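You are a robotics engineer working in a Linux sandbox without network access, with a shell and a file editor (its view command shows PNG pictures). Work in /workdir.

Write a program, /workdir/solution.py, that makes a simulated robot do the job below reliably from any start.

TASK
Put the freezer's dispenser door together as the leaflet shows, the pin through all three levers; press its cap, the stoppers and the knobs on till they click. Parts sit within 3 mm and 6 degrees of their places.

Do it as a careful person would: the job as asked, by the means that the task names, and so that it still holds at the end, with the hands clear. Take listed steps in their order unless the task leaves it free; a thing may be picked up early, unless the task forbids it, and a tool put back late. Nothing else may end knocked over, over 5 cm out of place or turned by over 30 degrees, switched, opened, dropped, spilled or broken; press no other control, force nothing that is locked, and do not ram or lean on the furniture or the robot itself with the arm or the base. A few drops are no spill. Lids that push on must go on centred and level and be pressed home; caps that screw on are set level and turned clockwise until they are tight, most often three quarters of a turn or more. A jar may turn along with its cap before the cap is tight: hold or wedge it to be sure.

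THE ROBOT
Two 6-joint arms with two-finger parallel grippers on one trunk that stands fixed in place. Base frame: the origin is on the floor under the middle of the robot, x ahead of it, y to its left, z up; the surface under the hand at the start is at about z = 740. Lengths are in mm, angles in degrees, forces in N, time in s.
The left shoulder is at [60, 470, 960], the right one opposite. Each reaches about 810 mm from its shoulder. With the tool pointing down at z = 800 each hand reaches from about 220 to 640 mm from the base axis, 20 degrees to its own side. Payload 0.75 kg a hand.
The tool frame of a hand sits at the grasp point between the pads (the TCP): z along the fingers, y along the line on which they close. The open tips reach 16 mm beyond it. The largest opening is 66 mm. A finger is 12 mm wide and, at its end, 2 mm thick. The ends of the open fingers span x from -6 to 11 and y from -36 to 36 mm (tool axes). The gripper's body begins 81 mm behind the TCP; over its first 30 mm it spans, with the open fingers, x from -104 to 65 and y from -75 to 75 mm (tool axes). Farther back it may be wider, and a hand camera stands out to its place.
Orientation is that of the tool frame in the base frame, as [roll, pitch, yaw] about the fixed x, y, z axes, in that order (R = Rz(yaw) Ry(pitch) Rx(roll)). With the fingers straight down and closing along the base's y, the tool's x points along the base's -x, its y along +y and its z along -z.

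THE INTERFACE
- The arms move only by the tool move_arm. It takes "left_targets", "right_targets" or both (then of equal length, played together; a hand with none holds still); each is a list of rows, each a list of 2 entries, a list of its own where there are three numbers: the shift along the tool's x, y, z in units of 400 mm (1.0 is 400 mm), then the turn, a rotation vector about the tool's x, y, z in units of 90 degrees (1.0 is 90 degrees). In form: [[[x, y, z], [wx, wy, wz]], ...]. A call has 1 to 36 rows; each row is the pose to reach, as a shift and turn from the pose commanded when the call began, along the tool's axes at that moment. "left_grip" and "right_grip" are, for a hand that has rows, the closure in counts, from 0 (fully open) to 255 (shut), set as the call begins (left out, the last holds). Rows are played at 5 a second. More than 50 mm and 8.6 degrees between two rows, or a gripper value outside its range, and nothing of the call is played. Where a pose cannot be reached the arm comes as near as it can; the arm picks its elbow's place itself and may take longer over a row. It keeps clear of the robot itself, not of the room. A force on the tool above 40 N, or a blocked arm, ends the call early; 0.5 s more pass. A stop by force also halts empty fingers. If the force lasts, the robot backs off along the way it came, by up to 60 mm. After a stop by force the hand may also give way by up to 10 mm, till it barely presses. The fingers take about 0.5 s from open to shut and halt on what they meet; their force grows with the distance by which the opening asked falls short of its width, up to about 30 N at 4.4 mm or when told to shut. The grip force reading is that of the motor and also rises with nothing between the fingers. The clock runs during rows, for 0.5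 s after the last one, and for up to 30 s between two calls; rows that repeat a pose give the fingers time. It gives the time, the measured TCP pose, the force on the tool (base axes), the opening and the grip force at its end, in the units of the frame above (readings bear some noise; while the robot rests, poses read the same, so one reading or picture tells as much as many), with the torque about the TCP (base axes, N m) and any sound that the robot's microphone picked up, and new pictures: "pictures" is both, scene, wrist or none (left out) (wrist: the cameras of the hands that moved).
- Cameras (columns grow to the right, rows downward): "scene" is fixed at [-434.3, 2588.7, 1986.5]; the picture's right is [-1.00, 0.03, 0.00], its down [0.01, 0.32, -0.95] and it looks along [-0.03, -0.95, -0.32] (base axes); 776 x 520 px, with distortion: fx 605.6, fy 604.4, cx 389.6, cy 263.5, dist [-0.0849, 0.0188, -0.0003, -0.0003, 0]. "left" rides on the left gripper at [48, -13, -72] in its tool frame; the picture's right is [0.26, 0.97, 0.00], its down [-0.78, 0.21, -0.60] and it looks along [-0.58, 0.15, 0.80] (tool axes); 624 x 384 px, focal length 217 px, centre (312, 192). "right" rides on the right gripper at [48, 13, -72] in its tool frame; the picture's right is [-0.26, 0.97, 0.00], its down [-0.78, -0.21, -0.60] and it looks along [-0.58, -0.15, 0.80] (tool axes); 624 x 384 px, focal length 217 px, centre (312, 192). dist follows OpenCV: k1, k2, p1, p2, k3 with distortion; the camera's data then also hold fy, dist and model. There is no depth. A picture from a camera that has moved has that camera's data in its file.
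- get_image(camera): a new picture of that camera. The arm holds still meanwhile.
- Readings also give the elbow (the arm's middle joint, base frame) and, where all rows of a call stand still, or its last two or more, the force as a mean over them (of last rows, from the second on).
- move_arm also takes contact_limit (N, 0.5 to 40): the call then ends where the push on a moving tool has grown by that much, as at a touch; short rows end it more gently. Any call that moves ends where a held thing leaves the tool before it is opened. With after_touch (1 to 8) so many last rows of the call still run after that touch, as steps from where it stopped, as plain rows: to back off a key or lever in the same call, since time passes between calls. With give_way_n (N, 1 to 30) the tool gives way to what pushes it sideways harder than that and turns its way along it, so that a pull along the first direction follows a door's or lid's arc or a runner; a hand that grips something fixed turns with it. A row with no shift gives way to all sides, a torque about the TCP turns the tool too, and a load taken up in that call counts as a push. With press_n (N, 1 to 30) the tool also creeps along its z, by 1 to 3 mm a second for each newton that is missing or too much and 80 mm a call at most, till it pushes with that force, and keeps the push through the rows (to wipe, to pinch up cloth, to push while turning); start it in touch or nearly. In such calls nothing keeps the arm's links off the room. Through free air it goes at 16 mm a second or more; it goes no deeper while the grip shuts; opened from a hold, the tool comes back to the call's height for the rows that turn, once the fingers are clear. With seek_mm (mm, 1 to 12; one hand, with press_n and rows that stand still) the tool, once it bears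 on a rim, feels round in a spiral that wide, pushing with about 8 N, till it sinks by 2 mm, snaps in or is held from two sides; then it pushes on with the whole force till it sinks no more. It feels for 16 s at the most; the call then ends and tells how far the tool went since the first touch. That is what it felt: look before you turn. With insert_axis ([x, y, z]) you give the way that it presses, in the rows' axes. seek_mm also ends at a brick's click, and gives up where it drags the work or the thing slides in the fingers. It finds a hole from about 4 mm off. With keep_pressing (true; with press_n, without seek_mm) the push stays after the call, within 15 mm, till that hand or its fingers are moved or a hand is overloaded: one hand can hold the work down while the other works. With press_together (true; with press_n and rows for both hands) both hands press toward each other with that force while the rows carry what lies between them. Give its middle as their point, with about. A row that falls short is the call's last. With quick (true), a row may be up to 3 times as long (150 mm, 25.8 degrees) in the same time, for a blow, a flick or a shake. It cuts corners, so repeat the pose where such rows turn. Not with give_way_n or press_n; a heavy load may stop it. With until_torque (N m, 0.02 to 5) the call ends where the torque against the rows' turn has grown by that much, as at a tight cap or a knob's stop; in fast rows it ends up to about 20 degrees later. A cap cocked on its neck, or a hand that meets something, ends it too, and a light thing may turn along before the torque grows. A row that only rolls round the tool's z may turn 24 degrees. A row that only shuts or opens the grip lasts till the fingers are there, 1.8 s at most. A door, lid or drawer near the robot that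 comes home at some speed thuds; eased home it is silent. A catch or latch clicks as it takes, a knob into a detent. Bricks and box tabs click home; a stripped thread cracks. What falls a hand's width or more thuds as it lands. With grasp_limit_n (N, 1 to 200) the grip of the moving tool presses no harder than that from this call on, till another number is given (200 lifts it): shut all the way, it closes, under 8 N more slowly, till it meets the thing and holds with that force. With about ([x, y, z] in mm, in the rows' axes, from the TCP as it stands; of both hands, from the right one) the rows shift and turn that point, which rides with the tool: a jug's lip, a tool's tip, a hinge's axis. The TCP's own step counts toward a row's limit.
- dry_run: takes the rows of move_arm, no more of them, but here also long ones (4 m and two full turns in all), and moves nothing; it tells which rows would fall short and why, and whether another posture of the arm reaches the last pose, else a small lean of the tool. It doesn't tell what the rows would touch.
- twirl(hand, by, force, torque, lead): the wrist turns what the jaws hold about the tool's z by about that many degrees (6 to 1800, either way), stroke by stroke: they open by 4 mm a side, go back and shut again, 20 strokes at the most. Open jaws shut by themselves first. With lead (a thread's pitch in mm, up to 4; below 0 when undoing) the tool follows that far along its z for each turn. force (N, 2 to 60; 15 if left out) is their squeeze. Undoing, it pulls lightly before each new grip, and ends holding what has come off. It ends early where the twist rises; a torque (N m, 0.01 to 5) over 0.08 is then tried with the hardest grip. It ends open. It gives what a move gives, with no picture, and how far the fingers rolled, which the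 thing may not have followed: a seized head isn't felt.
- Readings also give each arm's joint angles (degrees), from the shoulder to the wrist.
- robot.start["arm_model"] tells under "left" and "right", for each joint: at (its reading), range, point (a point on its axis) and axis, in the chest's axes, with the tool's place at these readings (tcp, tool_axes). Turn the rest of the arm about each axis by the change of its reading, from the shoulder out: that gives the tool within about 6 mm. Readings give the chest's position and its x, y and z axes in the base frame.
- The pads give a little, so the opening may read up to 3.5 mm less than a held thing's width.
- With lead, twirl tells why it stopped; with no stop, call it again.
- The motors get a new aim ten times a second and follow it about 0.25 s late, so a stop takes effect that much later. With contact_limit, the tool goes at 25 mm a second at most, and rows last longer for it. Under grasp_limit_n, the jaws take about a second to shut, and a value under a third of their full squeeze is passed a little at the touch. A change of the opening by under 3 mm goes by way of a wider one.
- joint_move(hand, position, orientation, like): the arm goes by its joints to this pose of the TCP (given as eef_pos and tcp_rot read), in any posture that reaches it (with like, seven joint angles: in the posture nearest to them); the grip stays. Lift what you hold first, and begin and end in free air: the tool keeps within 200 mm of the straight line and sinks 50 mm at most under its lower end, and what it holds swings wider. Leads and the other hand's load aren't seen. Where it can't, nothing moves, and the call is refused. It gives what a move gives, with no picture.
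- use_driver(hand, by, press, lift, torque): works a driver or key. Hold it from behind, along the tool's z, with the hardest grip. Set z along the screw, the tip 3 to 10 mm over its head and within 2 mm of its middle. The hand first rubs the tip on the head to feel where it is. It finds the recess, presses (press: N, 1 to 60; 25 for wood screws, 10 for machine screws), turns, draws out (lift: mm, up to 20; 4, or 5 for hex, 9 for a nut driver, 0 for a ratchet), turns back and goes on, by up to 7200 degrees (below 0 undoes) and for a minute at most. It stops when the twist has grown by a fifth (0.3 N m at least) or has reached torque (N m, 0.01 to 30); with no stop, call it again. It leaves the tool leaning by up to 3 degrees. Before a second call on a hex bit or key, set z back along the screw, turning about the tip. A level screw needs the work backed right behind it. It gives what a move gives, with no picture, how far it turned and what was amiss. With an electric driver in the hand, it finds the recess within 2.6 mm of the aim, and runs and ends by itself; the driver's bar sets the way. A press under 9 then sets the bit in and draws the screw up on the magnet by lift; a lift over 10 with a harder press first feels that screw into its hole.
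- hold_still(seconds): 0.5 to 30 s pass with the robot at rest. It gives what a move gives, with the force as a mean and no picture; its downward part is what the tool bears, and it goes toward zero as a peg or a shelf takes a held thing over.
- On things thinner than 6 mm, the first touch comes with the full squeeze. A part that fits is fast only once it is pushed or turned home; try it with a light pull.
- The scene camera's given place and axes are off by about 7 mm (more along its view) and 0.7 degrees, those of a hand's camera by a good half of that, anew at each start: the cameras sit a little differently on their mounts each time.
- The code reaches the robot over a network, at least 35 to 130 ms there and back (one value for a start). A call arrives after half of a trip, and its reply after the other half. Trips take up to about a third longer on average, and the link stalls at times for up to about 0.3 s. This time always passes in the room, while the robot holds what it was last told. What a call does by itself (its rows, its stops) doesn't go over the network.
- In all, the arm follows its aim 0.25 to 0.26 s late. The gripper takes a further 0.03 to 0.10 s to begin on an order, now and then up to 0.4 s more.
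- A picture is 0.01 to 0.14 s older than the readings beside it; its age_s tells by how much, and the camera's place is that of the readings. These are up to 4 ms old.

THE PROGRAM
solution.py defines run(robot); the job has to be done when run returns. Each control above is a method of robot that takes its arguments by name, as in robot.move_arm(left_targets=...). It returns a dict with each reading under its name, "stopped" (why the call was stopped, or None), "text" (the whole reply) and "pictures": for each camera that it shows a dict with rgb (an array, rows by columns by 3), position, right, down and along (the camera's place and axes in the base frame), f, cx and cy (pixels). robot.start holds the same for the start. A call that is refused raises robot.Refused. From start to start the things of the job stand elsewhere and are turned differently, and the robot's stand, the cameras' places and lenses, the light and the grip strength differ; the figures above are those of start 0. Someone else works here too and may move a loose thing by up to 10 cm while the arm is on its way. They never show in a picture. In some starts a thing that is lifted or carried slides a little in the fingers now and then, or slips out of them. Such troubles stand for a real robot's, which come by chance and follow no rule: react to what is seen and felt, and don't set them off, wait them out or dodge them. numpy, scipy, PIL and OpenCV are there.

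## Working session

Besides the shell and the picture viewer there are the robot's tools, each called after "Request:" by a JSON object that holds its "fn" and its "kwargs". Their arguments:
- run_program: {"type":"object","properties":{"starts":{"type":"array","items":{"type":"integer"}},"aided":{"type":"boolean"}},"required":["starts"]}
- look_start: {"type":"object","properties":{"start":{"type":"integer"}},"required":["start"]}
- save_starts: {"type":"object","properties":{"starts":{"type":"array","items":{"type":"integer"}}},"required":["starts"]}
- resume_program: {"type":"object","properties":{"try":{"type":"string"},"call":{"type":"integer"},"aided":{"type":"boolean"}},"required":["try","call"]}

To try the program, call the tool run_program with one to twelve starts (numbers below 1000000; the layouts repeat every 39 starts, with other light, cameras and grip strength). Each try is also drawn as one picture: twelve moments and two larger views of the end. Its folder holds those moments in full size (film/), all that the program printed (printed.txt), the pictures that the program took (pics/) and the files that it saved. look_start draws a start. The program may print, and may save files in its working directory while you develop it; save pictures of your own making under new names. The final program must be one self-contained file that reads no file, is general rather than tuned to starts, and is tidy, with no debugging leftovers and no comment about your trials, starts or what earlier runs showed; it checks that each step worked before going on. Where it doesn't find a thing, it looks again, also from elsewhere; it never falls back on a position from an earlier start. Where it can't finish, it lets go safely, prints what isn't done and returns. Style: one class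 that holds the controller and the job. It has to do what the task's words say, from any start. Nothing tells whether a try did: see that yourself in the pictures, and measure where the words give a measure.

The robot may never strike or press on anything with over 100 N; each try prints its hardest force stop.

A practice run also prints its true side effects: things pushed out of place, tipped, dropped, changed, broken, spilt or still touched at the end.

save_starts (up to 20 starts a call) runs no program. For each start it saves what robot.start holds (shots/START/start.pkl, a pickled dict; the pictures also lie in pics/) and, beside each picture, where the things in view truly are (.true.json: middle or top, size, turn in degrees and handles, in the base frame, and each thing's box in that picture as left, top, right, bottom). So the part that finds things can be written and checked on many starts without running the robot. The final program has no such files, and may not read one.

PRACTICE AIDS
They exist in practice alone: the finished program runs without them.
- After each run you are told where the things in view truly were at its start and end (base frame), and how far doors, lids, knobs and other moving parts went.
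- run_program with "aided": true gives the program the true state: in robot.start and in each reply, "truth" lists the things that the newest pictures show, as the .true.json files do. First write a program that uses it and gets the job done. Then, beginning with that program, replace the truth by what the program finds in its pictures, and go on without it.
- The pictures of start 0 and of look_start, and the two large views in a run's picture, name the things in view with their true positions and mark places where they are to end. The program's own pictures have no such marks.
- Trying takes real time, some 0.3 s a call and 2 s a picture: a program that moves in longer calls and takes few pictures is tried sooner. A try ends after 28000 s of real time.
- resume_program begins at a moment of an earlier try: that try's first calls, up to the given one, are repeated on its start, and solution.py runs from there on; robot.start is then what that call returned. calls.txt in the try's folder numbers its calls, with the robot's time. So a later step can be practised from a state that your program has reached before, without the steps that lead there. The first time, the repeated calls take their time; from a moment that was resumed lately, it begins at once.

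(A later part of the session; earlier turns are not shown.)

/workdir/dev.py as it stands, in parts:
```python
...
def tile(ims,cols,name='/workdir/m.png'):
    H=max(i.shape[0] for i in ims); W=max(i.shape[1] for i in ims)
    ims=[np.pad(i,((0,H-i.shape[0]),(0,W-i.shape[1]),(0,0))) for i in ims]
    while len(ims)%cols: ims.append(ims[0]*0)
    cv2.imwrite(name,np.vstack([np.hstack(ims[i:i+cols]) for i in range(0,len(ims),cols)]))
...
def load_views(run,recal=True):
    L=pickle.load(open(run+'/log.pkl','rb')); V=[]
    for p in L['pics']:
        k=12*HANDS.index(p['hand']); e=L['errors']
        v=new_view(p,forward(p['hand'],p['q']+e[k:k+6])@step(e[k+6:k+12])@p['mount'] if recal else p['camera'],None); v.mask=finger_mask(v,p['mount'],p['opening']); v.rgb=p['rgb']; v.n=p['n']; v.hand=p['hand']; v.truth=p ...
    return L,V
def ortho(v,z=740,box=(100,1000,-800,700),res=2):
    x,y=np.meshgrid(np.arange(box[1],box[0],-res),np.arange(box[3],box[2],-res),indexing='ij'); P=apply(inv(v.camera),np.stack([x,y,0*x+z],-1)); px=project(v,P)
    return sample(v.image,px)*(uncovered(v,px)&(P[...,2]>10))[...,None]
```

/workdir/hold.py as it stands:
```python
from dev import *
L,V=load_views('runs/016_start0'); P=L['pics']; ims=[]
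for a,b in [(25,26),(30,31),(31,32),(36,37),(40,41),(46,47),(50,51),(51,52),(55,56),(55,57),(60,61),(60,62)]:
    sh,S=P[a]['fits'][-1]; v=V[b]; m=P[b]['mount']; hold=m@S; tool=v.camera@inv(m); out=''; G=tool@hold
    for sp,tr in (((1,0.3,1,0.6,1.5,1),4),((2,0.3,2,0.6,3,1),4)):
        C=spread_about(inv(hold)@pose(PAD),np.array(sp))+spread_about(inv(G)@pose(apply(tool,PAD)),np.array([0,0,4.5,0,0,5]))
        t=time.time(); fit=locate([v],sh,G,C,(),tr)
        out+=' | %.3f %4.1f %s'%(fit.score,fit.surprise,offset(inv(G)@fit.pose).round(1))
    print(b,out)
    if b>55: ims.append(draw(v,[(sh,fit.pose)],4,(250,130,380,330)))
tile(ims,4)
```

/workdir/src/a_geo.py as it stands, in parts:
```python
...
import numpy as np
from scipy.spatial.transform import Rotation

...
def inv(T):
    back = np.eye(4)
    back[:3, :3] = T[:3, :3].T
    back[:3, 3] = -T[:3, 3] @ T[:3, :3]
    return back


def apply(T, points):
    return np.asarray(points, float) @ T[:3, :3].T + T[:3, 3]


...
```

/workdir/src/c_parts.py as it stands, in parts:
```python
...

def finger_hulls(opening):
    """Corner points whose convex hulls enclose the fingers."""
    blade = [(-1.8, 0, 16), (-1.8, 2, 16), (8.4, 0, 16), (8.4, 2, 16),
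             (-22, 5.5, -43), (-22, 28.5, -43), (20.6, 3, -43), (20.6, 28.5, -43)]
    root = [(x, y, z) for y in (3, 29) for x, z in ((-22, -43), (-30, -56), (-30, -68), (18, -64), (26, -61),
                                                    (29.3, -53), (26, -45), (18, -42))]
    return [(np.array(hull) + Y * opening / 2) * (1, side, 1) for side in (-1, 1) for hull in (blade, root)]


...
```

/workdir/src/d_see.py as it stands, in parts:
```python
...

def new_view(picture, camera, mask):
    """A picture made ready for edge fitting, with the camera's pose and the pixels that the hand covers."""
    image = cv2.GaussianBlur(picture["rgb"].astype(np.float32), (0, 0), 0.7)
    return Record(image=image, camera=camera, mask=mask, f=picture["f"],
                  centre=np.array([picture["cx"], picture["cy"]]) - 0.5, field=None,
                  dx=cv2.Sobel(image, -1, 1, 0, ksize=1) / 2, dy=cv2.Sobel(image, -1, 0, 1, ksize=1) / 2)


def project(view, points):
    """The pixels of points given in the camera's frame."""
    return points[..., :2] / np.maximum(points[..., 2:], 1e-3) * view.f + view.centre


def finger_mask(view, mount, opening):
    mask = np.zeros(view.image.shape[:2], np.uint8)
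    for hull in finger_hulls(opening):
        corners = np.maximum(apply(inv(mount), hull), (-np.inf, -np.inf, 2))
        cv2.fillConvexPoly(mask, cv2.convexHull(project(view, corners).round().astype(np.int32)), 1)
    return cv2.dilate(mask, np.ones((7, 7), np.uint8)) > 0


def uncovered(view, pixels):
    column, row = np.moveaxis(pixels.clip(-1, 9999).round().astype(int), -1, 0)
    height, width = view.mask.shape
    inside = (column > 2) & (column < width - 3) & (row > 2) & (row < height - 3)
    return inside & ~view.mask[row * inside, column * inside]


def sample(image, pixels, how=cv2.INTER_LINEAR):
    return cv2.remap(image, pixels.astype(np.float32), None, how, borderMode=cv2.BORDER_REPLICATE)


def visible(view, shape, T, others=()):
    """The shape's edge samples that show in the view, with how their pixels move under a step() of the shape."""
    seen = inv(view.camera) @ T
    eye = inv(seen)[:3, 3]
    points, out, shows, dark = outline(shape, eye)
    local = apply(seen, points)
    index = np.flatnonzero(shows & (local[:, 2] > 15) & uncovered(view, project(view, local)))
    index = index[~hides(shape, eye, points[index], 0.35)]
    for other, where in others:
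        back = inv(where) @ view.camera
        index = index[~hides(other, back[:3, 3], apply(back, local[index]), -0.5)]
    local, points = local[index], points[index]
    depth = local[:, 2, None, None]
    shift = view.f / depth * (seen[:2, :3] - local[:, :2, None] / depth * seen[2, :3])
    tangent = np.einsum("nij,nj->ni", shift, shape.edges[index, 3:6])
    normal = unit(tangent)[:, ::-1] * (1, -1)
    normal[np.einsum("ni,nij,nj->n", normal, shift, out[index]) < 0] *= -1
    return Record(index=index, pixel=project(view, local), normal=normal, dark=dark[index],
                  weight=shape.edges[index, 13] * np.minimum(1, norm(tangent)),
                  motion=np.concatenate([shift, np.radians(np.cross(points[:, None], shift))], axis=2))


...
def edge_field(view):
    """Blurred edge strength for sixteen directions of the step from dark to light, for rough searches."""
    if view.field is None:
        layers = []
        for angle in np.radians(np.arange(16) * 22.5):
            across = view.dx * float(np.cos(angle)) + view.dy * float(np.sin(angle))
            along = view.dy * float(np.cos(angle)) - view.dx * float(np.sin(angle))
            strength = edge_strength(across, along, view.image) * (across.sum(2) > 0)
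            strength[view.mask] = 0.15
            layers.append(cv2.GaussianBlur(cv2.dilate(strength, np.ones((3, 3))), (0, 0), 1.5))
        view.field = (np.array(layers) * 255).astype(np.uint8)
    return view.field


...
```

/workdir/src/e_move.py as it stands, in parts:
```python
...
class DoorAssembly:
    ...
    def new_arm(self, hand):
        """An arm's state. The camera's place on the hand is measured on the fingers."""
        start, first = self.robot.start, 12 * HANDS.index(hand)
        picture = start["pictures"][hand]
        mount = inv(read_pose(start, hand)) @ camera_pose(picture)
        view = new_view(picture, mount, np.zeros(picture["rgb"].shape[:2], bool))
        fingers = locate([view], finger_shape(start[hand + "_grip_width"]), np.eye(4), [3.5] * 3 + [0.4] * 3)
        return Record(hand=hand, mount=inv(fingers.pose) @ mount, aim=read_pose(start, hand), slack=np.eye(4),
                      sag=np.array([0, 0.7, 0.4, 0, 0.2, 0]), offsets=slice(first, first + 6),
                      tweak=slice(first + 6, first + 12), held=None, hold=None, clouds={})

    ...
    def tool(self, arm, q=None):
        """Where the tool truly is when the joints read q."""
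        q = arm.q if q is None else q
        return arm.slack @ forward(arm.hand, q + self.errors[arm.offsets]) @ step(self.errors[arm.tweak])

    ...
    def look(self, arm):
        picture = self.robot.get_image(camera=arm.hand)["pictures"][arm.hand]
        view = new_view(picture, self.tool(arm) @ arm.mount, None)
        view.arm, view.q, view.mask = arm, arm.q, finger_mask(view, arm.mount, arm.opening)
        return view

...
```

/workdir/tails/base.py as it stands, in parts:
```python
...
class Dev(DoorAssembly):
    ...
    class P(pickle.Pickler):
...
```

View /workdir/m.png

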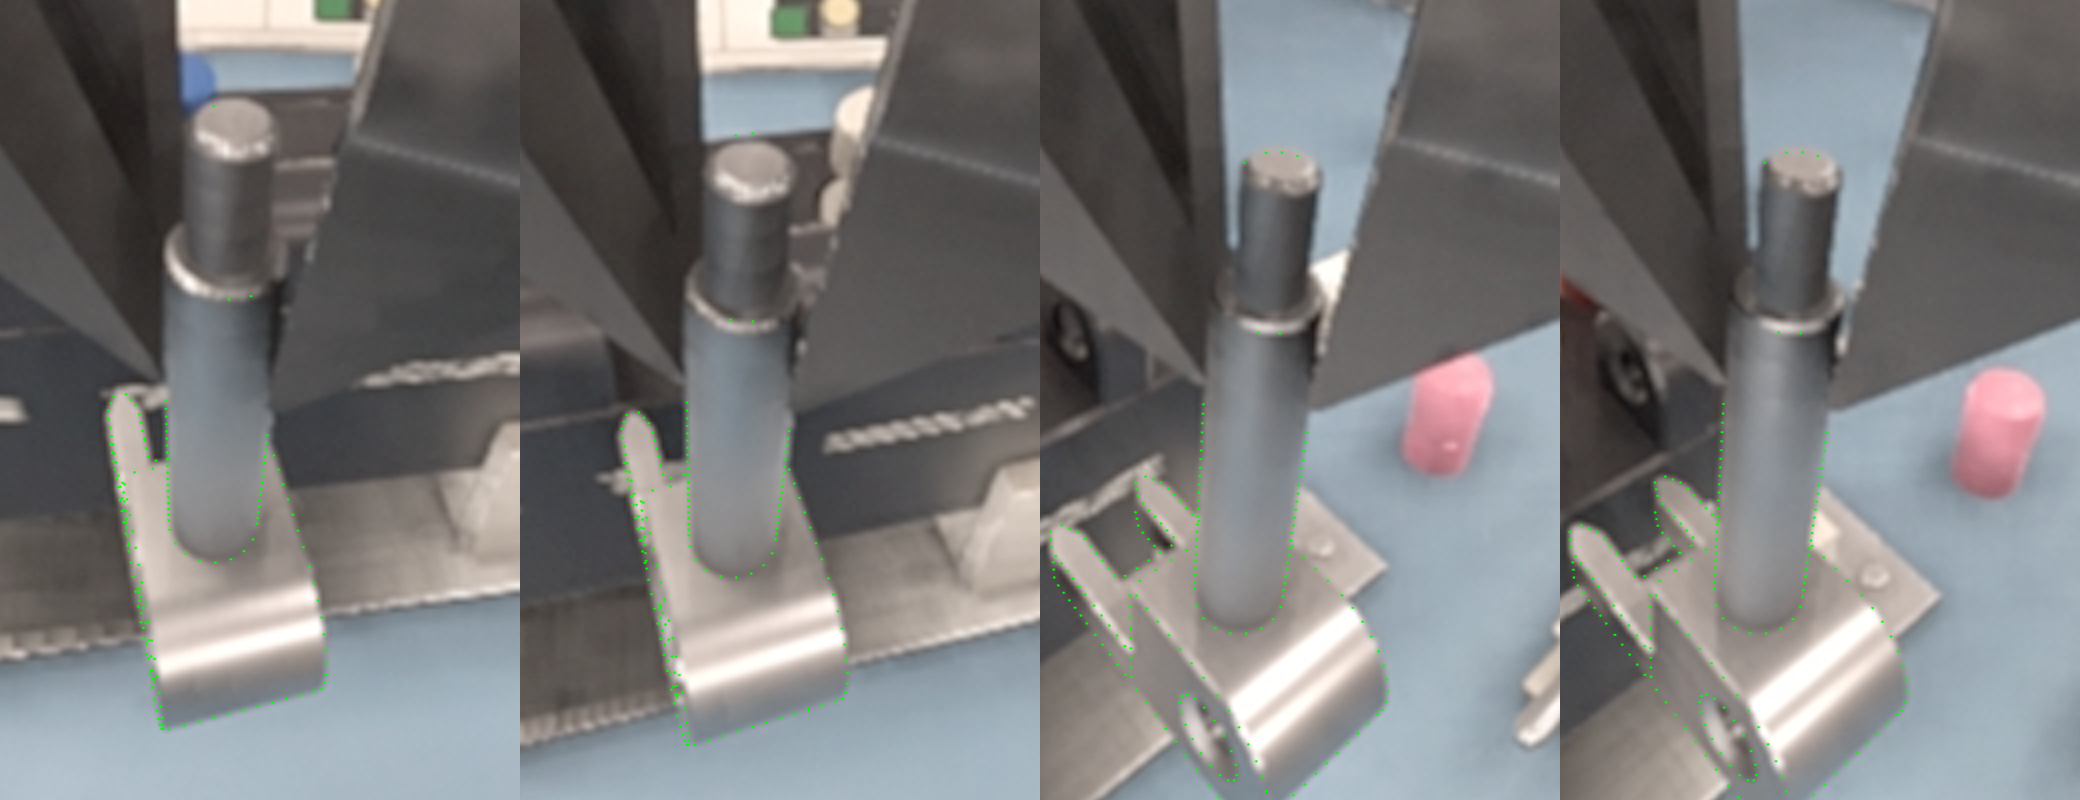

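```bash
cd /workdir && python - <<'E'
import re
s=open('src/d_see.py').read()
s=s.replace('''def new_view(picture, camera, mask):
    """A picture made ready for edge fitting, with the camera's pose and the pixels that the hand covers."""
    image = cv2.GaussianBlur(picture["rgb"].astype(np.float32), (0, 0), 0.7)
    return Record(image=image, camera=camera, mask=mask, f=picture["f"],
                  centre=np.array([picture["cx"], picture["cy"]]) - 0.5, field=None,
                  dx=cv2.Sobel(image, -1, 1, 0, ksize=1) / 2, dy=cv2.Sobel(image, -1, 0, 1, ksize=1) / 2)
''','''def new_view(picture, camera, fingers=()):
    """A picture made ready for edge fitting, with the camera's pose and the hulls of the fingers, in its frame."""
    image = cv2.GaussianBlur(picture["rgb"].astype(np.float32), (0, 0), 0.7)
    view = Record(image=image, camera=camera, f=picture["f"], centre=np.array([picture["cx"], picture["cy"]]) - 0.5,
                  dx=cv2.Sobel(image, -1, 1, 0, ksize=1) / 2, dy=cv2.Sobel(image, -1, 0, 1, ksize=1) / 2,
                  fingers=[ConvexHull(hull).equations for hull in fingers], field=None)
    mask = np.zeros(image.shape[:2], np.uint8)
    for hull in fingers:
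        corners = project(view, np.maximum(hull, (-np.inf, -np.inf, 2)))
        cv2.fillConvexPoly(mask, cv2.convexHull(corners.round().astype(np.int32)), 1)
    view.mask = cv2.dilate(mask, np.ones((7, 7), np.uint8)) > 0
    return view
''')
a=s.index('def finger_mask'); b=s.index('def sample')
s=s[:a]+'''def uncovered(view, points):
    """Which of the points, given in the camera's frame, are in the picture and not behind the fingers."""
    column, row = project(view, points).clip(-1, 9999).round().astype(int).T
    height, width = view.mask.shape
    inside = (column > 2) & (column < width - 3) & (row > 2) & (row < height - 3) & (points[:, 2] > 15)
    masked = view.mask[row * inside, column * inside]
    close = np.flatnonzero(masked & (points[:, 2] < 100))
    masked[close] = False
    for planes in view.fingers:
        slopes = points[close] @ planes[:, :3].T + 1e-9
        crossings = -planes[:, 3] / slopes
        masked[close] |= np.where(slopes < 0, crossings, 0).max(1) < np.where(slopes > 0, crossings, 1).min(1).clip(max=1)
    return inside & ~masked


'''+s[b:]
s=s.replace("np.flatnonzero(shows & (local[:, 2] > 15) & uncovered(view, project(view, local)))","np.flatnonzero(shows & uncovered(view, local))")
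s=s.replace("            strength[view.mask] = 0.15\n","")
open('src/d_see.py','w').write(s)
s=open('src/a_geo.py').read()
s=s.replace("from scipy.spatial.transform","from scipy.spatial import ConvexHull\nfrom scipy.spatial.transform")
open('src/a_geo.py','w').write(s)
s=open('src/e_move.py').read()
s=s.replace('view = new_view(picture, mount, np.zeros(picture["rgb"].shape[:2], bool))','view = new_view(picture, mount)')
s=s.replace('''        view = new_view(picture, self.tool(arm) @ arm.mount, None)
        view.arm, view.q, view.mask = arm, arm.q, finger_mask(view, arm.mount, arm.opening)
''','''        view = new_view(picture, self.tool(arm) @ arm.mount, apply(inv(arm.mount), finger_hulls(arm.opening)))
        view.arm, view.q = arm, arm.q
''').replace("apply(inv(arm.mount), finger_hulls(arm.opening))","finger_hulls(arm.mount, arm.opening)")
open('src/e_move.py','w').write(s)
s=open('src/c_parts.py').read()
s=s.replace('''def finger_hulls(opening):
    """Corner points whose convex hulls enclose the fingers."""''','''def finger_hulls(mount, opening):
    """Corner points whose convex hulls enclose the fingers, in the camera's frame."""''')
s=s.replace('''    return [(np.array(hull) + Y * opening / 2) * (1, side, 1) for side in (-1, 1) for hull in (blade, root)]''','''    return [apply(inv(mount), (hull + Y * opening / 2) * (1, side, 1)) for side in (-1, 1) for hull in (blade, root)]''')
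open('src/c_parts.py','w').write(s)
s=open('dev.py').read()
s=s.replace("if recal else p['camera'],None); v.mask=finger_mask(v,p['mount'],p['opening']);","if recal else p['camera'],finger_hulls(p['mount'],p['opening']));")
s=s.replace("(uncovered(v,px)&(P[...,2]>10))[...,None]","uncovered(v,P.reshape(-1,3)).reshape(x.shape)[...,None]")
open('dev.py','w').write(s)
s=open('hold.py').read().replace("if b>55:","if b in (32,42,47,57,62):").replace("tile(ims,4)","tile(ims,5)").replace("4,(250,130,380,330)","3,(250,130,380,330)").replace("(40,41),","(41,42),")
open('hold.py','w').write(s)
E
OMP_NUM_THREADS=1 python hold.py
```

```text
26  | 0.587  0.1 [-0.6 -0.   0.1 -0.   0.3 -0.1] | 0.590  0.1 [-0.6 -0.   0.2 -0.   0.3 -0.1]
31  | 0.580  0.5 [-0.8  0.1  0.2  0.1  0.4 -1. ] | 0.580  0.4 [-0.9  0.1  0.3  0.1  0.4 -1. ]
32  | 0.592  3.3 [-3.6  0.3  0.2  0.3  2.5 -0. ] | 0.592  1.3 [-3.7  0.4  0.1  0.3  2.7  0. ]
37  | 0.601  0.4 [ 0.   0.   0.1  0.1 -0.1 -1. ] | 0.601  0.4 [ 0.   0.   0.1  0.1 -0.1 -1. ]
42  | 0.619  0.2 [-0.3  0.1  0.2  0.1  0.1  0.1] | 0.619  0.2 [-0.3  0.1  0.2  0.1  0.1  0. ]
47  | 0.678  0.2 [-0.  -0.   0.1  0.2 -0.1 -0.1] | 0.679  0.2 [-0.  -0.   0.2  0.2 -0.2 -0.1]
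51  | 0.556  0.1 [-0.   0.5  0.7  0.2  0.  -0.1] | 0.554  0.1 [-0.   0.5  0.8  0.3  0.  -0.1]
52  | 0.492  0.4 [-0.   0.3  0.5  0.7  0.1  0. ] | 0.492  0.3 [-0.   0.3  0.3  0.9  0.1 -0. ]
56  | 0.555  2.1 [ 0.2 -1.  -0.6 -0.5 -0.7  5.8] | 0.559  1.7 [ 0.1 -1.  -0.3 -0.5 -0.9  5.9]
57  | 0.511  4.0 [-0.3 -1.2 -4.3 -0.3 -0.2  8.3] | 0.512  3.5 [-0.5 -1.2 -3.8 -0.4 -0.4  8.2]
61  | 0.512  2.0 [-0.3  0.6 -6.2  0.4  0.3  0.1] | 0.515  1.7 [-0.4  0.6 -6.1  0.6  0.4 -0. ]
62  | 0.508  2.1 [-0.4  0.8 -6.   0.7  0.4  0. ] | 0.509  1.8 [-0.4  0.8 -6.   0.8  0.5 -0. ]
```

View /workdir/m.png

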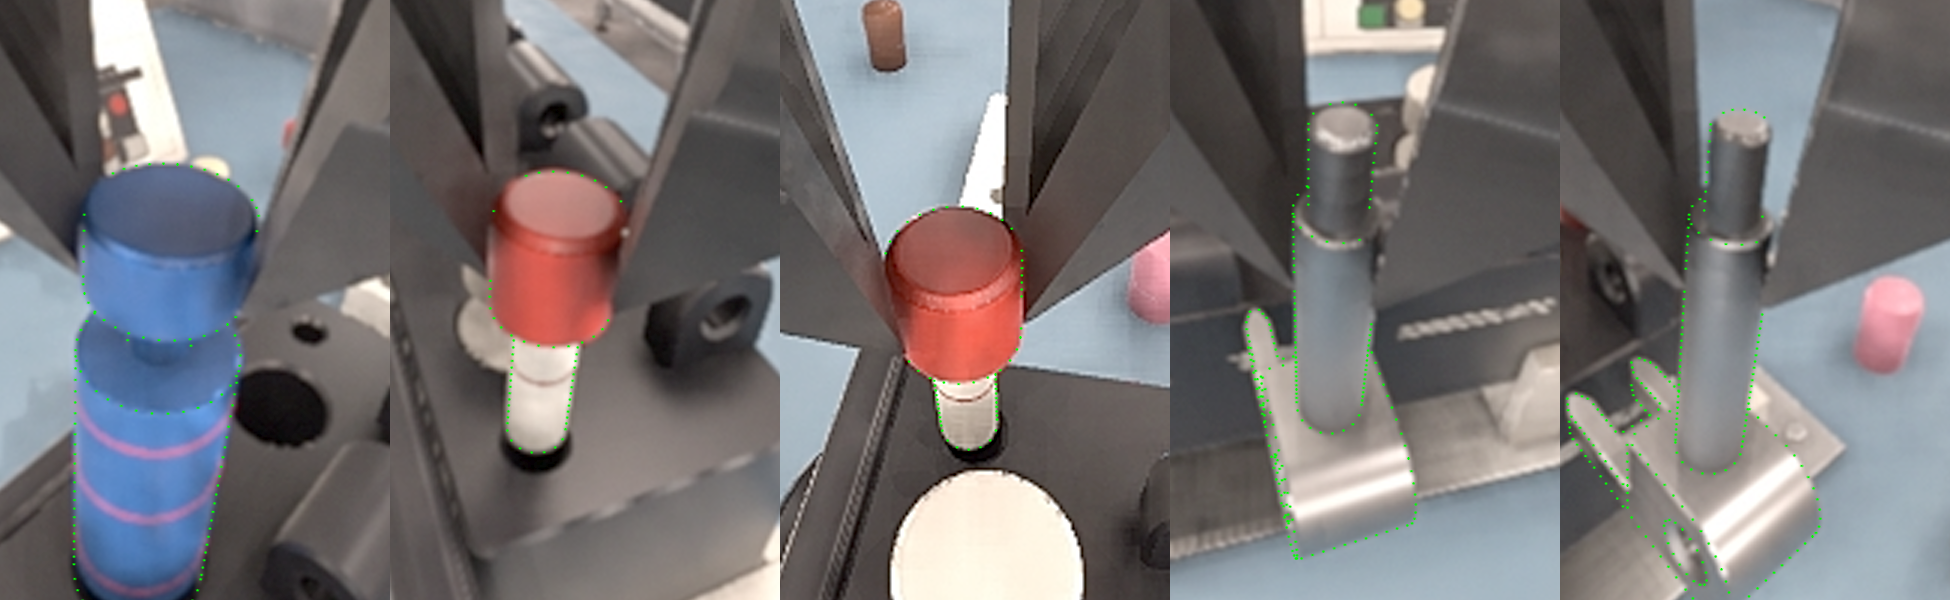

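```bash
cd /workdir && sed -n '19,37p;103,118p;129,139p' runs/016_start0/notes.txt | cut -c1-90; cat pt.py
```

```text
[77] lined [-12.4  -0.8 -63.6] [ 0.1  0.  -0.1]
[78] push 0 6.32 [9.0, -9.3, -0.9] [-0.6  1.   6.3] []
[79] push 0 4.01 [-1.6, 1.7, -0.2] [0.3 0.1 4. ] []
[80] push 0 3.81 [1.2, -2.9, 6.0] [ 0.7 -0.3  3.8] []
[81] push 4 -0.28 [-4.1, 4.3, -1.0] [ 0.1  0.2 -0.3] []
[82] push 0 46.82 [2.8, -2.3, 1.5] [ 0.1  0.3 46.8] []
[83] push 0 38.71 [1.9, -1.3, 1.9] [ 0.1  0.4 38.7] []
[84] push 0 30.41 [1.6, -0.7, 1.7] [ 0.2  0.3 30.4] []
[85] push 0 23.51 [-0.1, -0.6, 1.5] [ 0.1  0.2 23.5] []
[86] push 0 18.51 [0.2, -1.2, 2.6] [ 0.2  0.2 18.5] []
[87] push 0 12.11 [0.7, -0.9, 2.0] [ 0.1 -0.4 12.1] []
[88] push 0 5.9 [-1.2, 0.5, 1.6] [ 0.2 -0.2  5.9] []
[89] push 0 2.91 [-7.5, 7.0, -0.9] [ 0.6 -0.5  2.9] []
[90] push 0 1.81 [0.1, 0.2, 2.7] [ 0.4 -0.4  1.8] []
[91] push 4 1.71 [2.1, -3.4, 7.5] [ 0.6 -0.6  1.7] []
[92] push 8 1.7 [-2.5, 2.0, 7.5] [ 0.8 -0.8  1.7] []
[93] push 12 1.61 [0.1, -0.7, 11.8] [ 0.8 -0.8  1.6] []
[94] push 16 1.5 [-2.1, 0.7, 15.1] [ 0.7 -0.8  1.5] []
[98] door left True [ 0.   0.2 -0.2  0.1 -0.   0. ] 0.74
[205] lined [-13.3  -0.  -31. ] [-0.2 -0.1  0. ]
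[206] push 0 4.87 [-4.0, 2.9, 0.0] [-1.4  0.5  4.9] []
[207] push 0 -0.24 [7.8, -5.8, 0.4] [-0.3  0.  -0.2] []
[208] push 0 16.56 [0.6, -0.5, 2.3] [ 0.  -0.4 16.6] []
[209] push 0 8.47 [-1.7, 1.0, 2.5] [-0.3 -0.5  8.5] []
[210] push 0 2.47 [1.8, -0.7, 4.0] [-0.3 -0.3  2.5] []
[211] push 0 2.57 [-9.4, 6.2, 0.4] [-0.3 -0.3  2.6] []
[212] push 4 2.17 [-3.6, 2.5, 5.1] [-0.2 -0.4  2.2] []
[213] push 8 1.07 [-5.5, 4.6, 9.8] [-0.9 -1.1  1.1] []
[214] push 8 1.17 [5.6, -6.9, 3.4] [-1.  -1.1  1.2] []
[215] push 12 1.07 [3.3, -3.8, 11.5] [-1.  -1.1  1.1] []
[216] push 16 1.07 [0.2, -2.3, 19.0] [-0.9 -1.1  1.1] []
[217] push 20 0.97 [-7.0, 2.6, 19.0] [-0.9 -1.2  1. ] []
[218] push 24 0.87 [1.1, -3.2, 26.8] [-0.9 -1.1  0.9] []
[219] push 28 0.87 [-2.1, 0.0, 27.3] [-0.9 -1.1  0.9] []
[223] door left True [-0.2 -0.2 -0.   0.  -0.3  0.3] 1.63
[253] lined [ -5.6   1.5 -30.5] [-0.3  0.  -0. ]
[254] push 0 4.07 [9.7, 10.4, 0.9] [-0.3 -0.7  4.1] []
[255] push 0 0.76 [-2.7, -4.3, 1.3] [-0.1 -1.2  0.8] []
[256] push 0 -0.04 [3.1, 2.5, -2.4] [-0.4 -1.3 -0. ] []
[257] push 0 17.88 [7.9, 7.4, -0.6] [-0.  -1.  17.9] []
[258] push 0 13.58 [1.3, 1.5, 1.6] [ 0.3 -0.9 13.6] []
[259] push 4 8.17 [2.4, 1.9, 2.4] [-0.5 -1.4  8.2] []
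[260] push 2 5.67 [-5.5, -6.7, 1.2] [ 0.1 -1.2  5.7] []
[261] push 2 4.57 [3.2, 1.4, -1.3] [-0.4 -1.4  4.6] []
[262] push 6 0.37 [7.3, 6.4, 6.7] [ 0.1 -2.   0.4] []
[266] door right True [ 0.3 -0.1  0.2 -0.3  0.  -0.1] 1.6
# offline planning test on start truth
from dev import *
exec(open('tails/base.py').read())
A=pickle.load(open('allp.pkl','rb'))
for s in map(int,sys.argv[1:]):
    S=pickle.load(open(f'shots/{s}/start.pkl','rb')); S['truth']=A[s]; j=Dev(Record(start=S,Refused=None)); true_fixtures(j); true_parts(j); j.things.append(new_thing(LEAFLET, pose(j.door.pose[:3, 3] + (175, 0, -106), Y * 27)))
    rep=[]; t0=time.time()
    for task in j.steps:
        parts=[p for p in j.things if p.kind is task.kind and p.colour==task.colour and p.seat is None]; seat=j.door.pose@task.seat
        if not parts: rep.append('?'); continue
        if task.kind is not PIN:
            plan=j.plan_fetch(parts,seat)
            if plan is None: rep.append(task.name[0]+'NO'); p=parts[0]
            else:
                p=plan.part; arm=plan.arm; arm.held,arm.hold=p,plan.hold; c,turn=j.plan_seat(arm,seat); G=p.pose@plan.grasp; r='%s%s%.0f'%(task.name[0],arm.hand[0].upper(),plan.cost)+('*%.0f'%np.degrees(np.arcsin(abs(G[2,1]))) if abs(G[2,1])>.1 else '')
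                if c>14:
                    place=j.plan_set_down(arm,seat); pl=place is not None and j.plan_grasp(p,place,seat,30); r+='>'+('%s%.0f'%(pl.arm.hand[0].upper(),pl.cost) if pl else 'NO')
                arm.held=None; rep.append(r)
        else: p=parts[0]
        p.seat=task.seat; p.pose=seat
    print(s,*rep,'%.0fs'%(time.time()-t0),flush=True)
```

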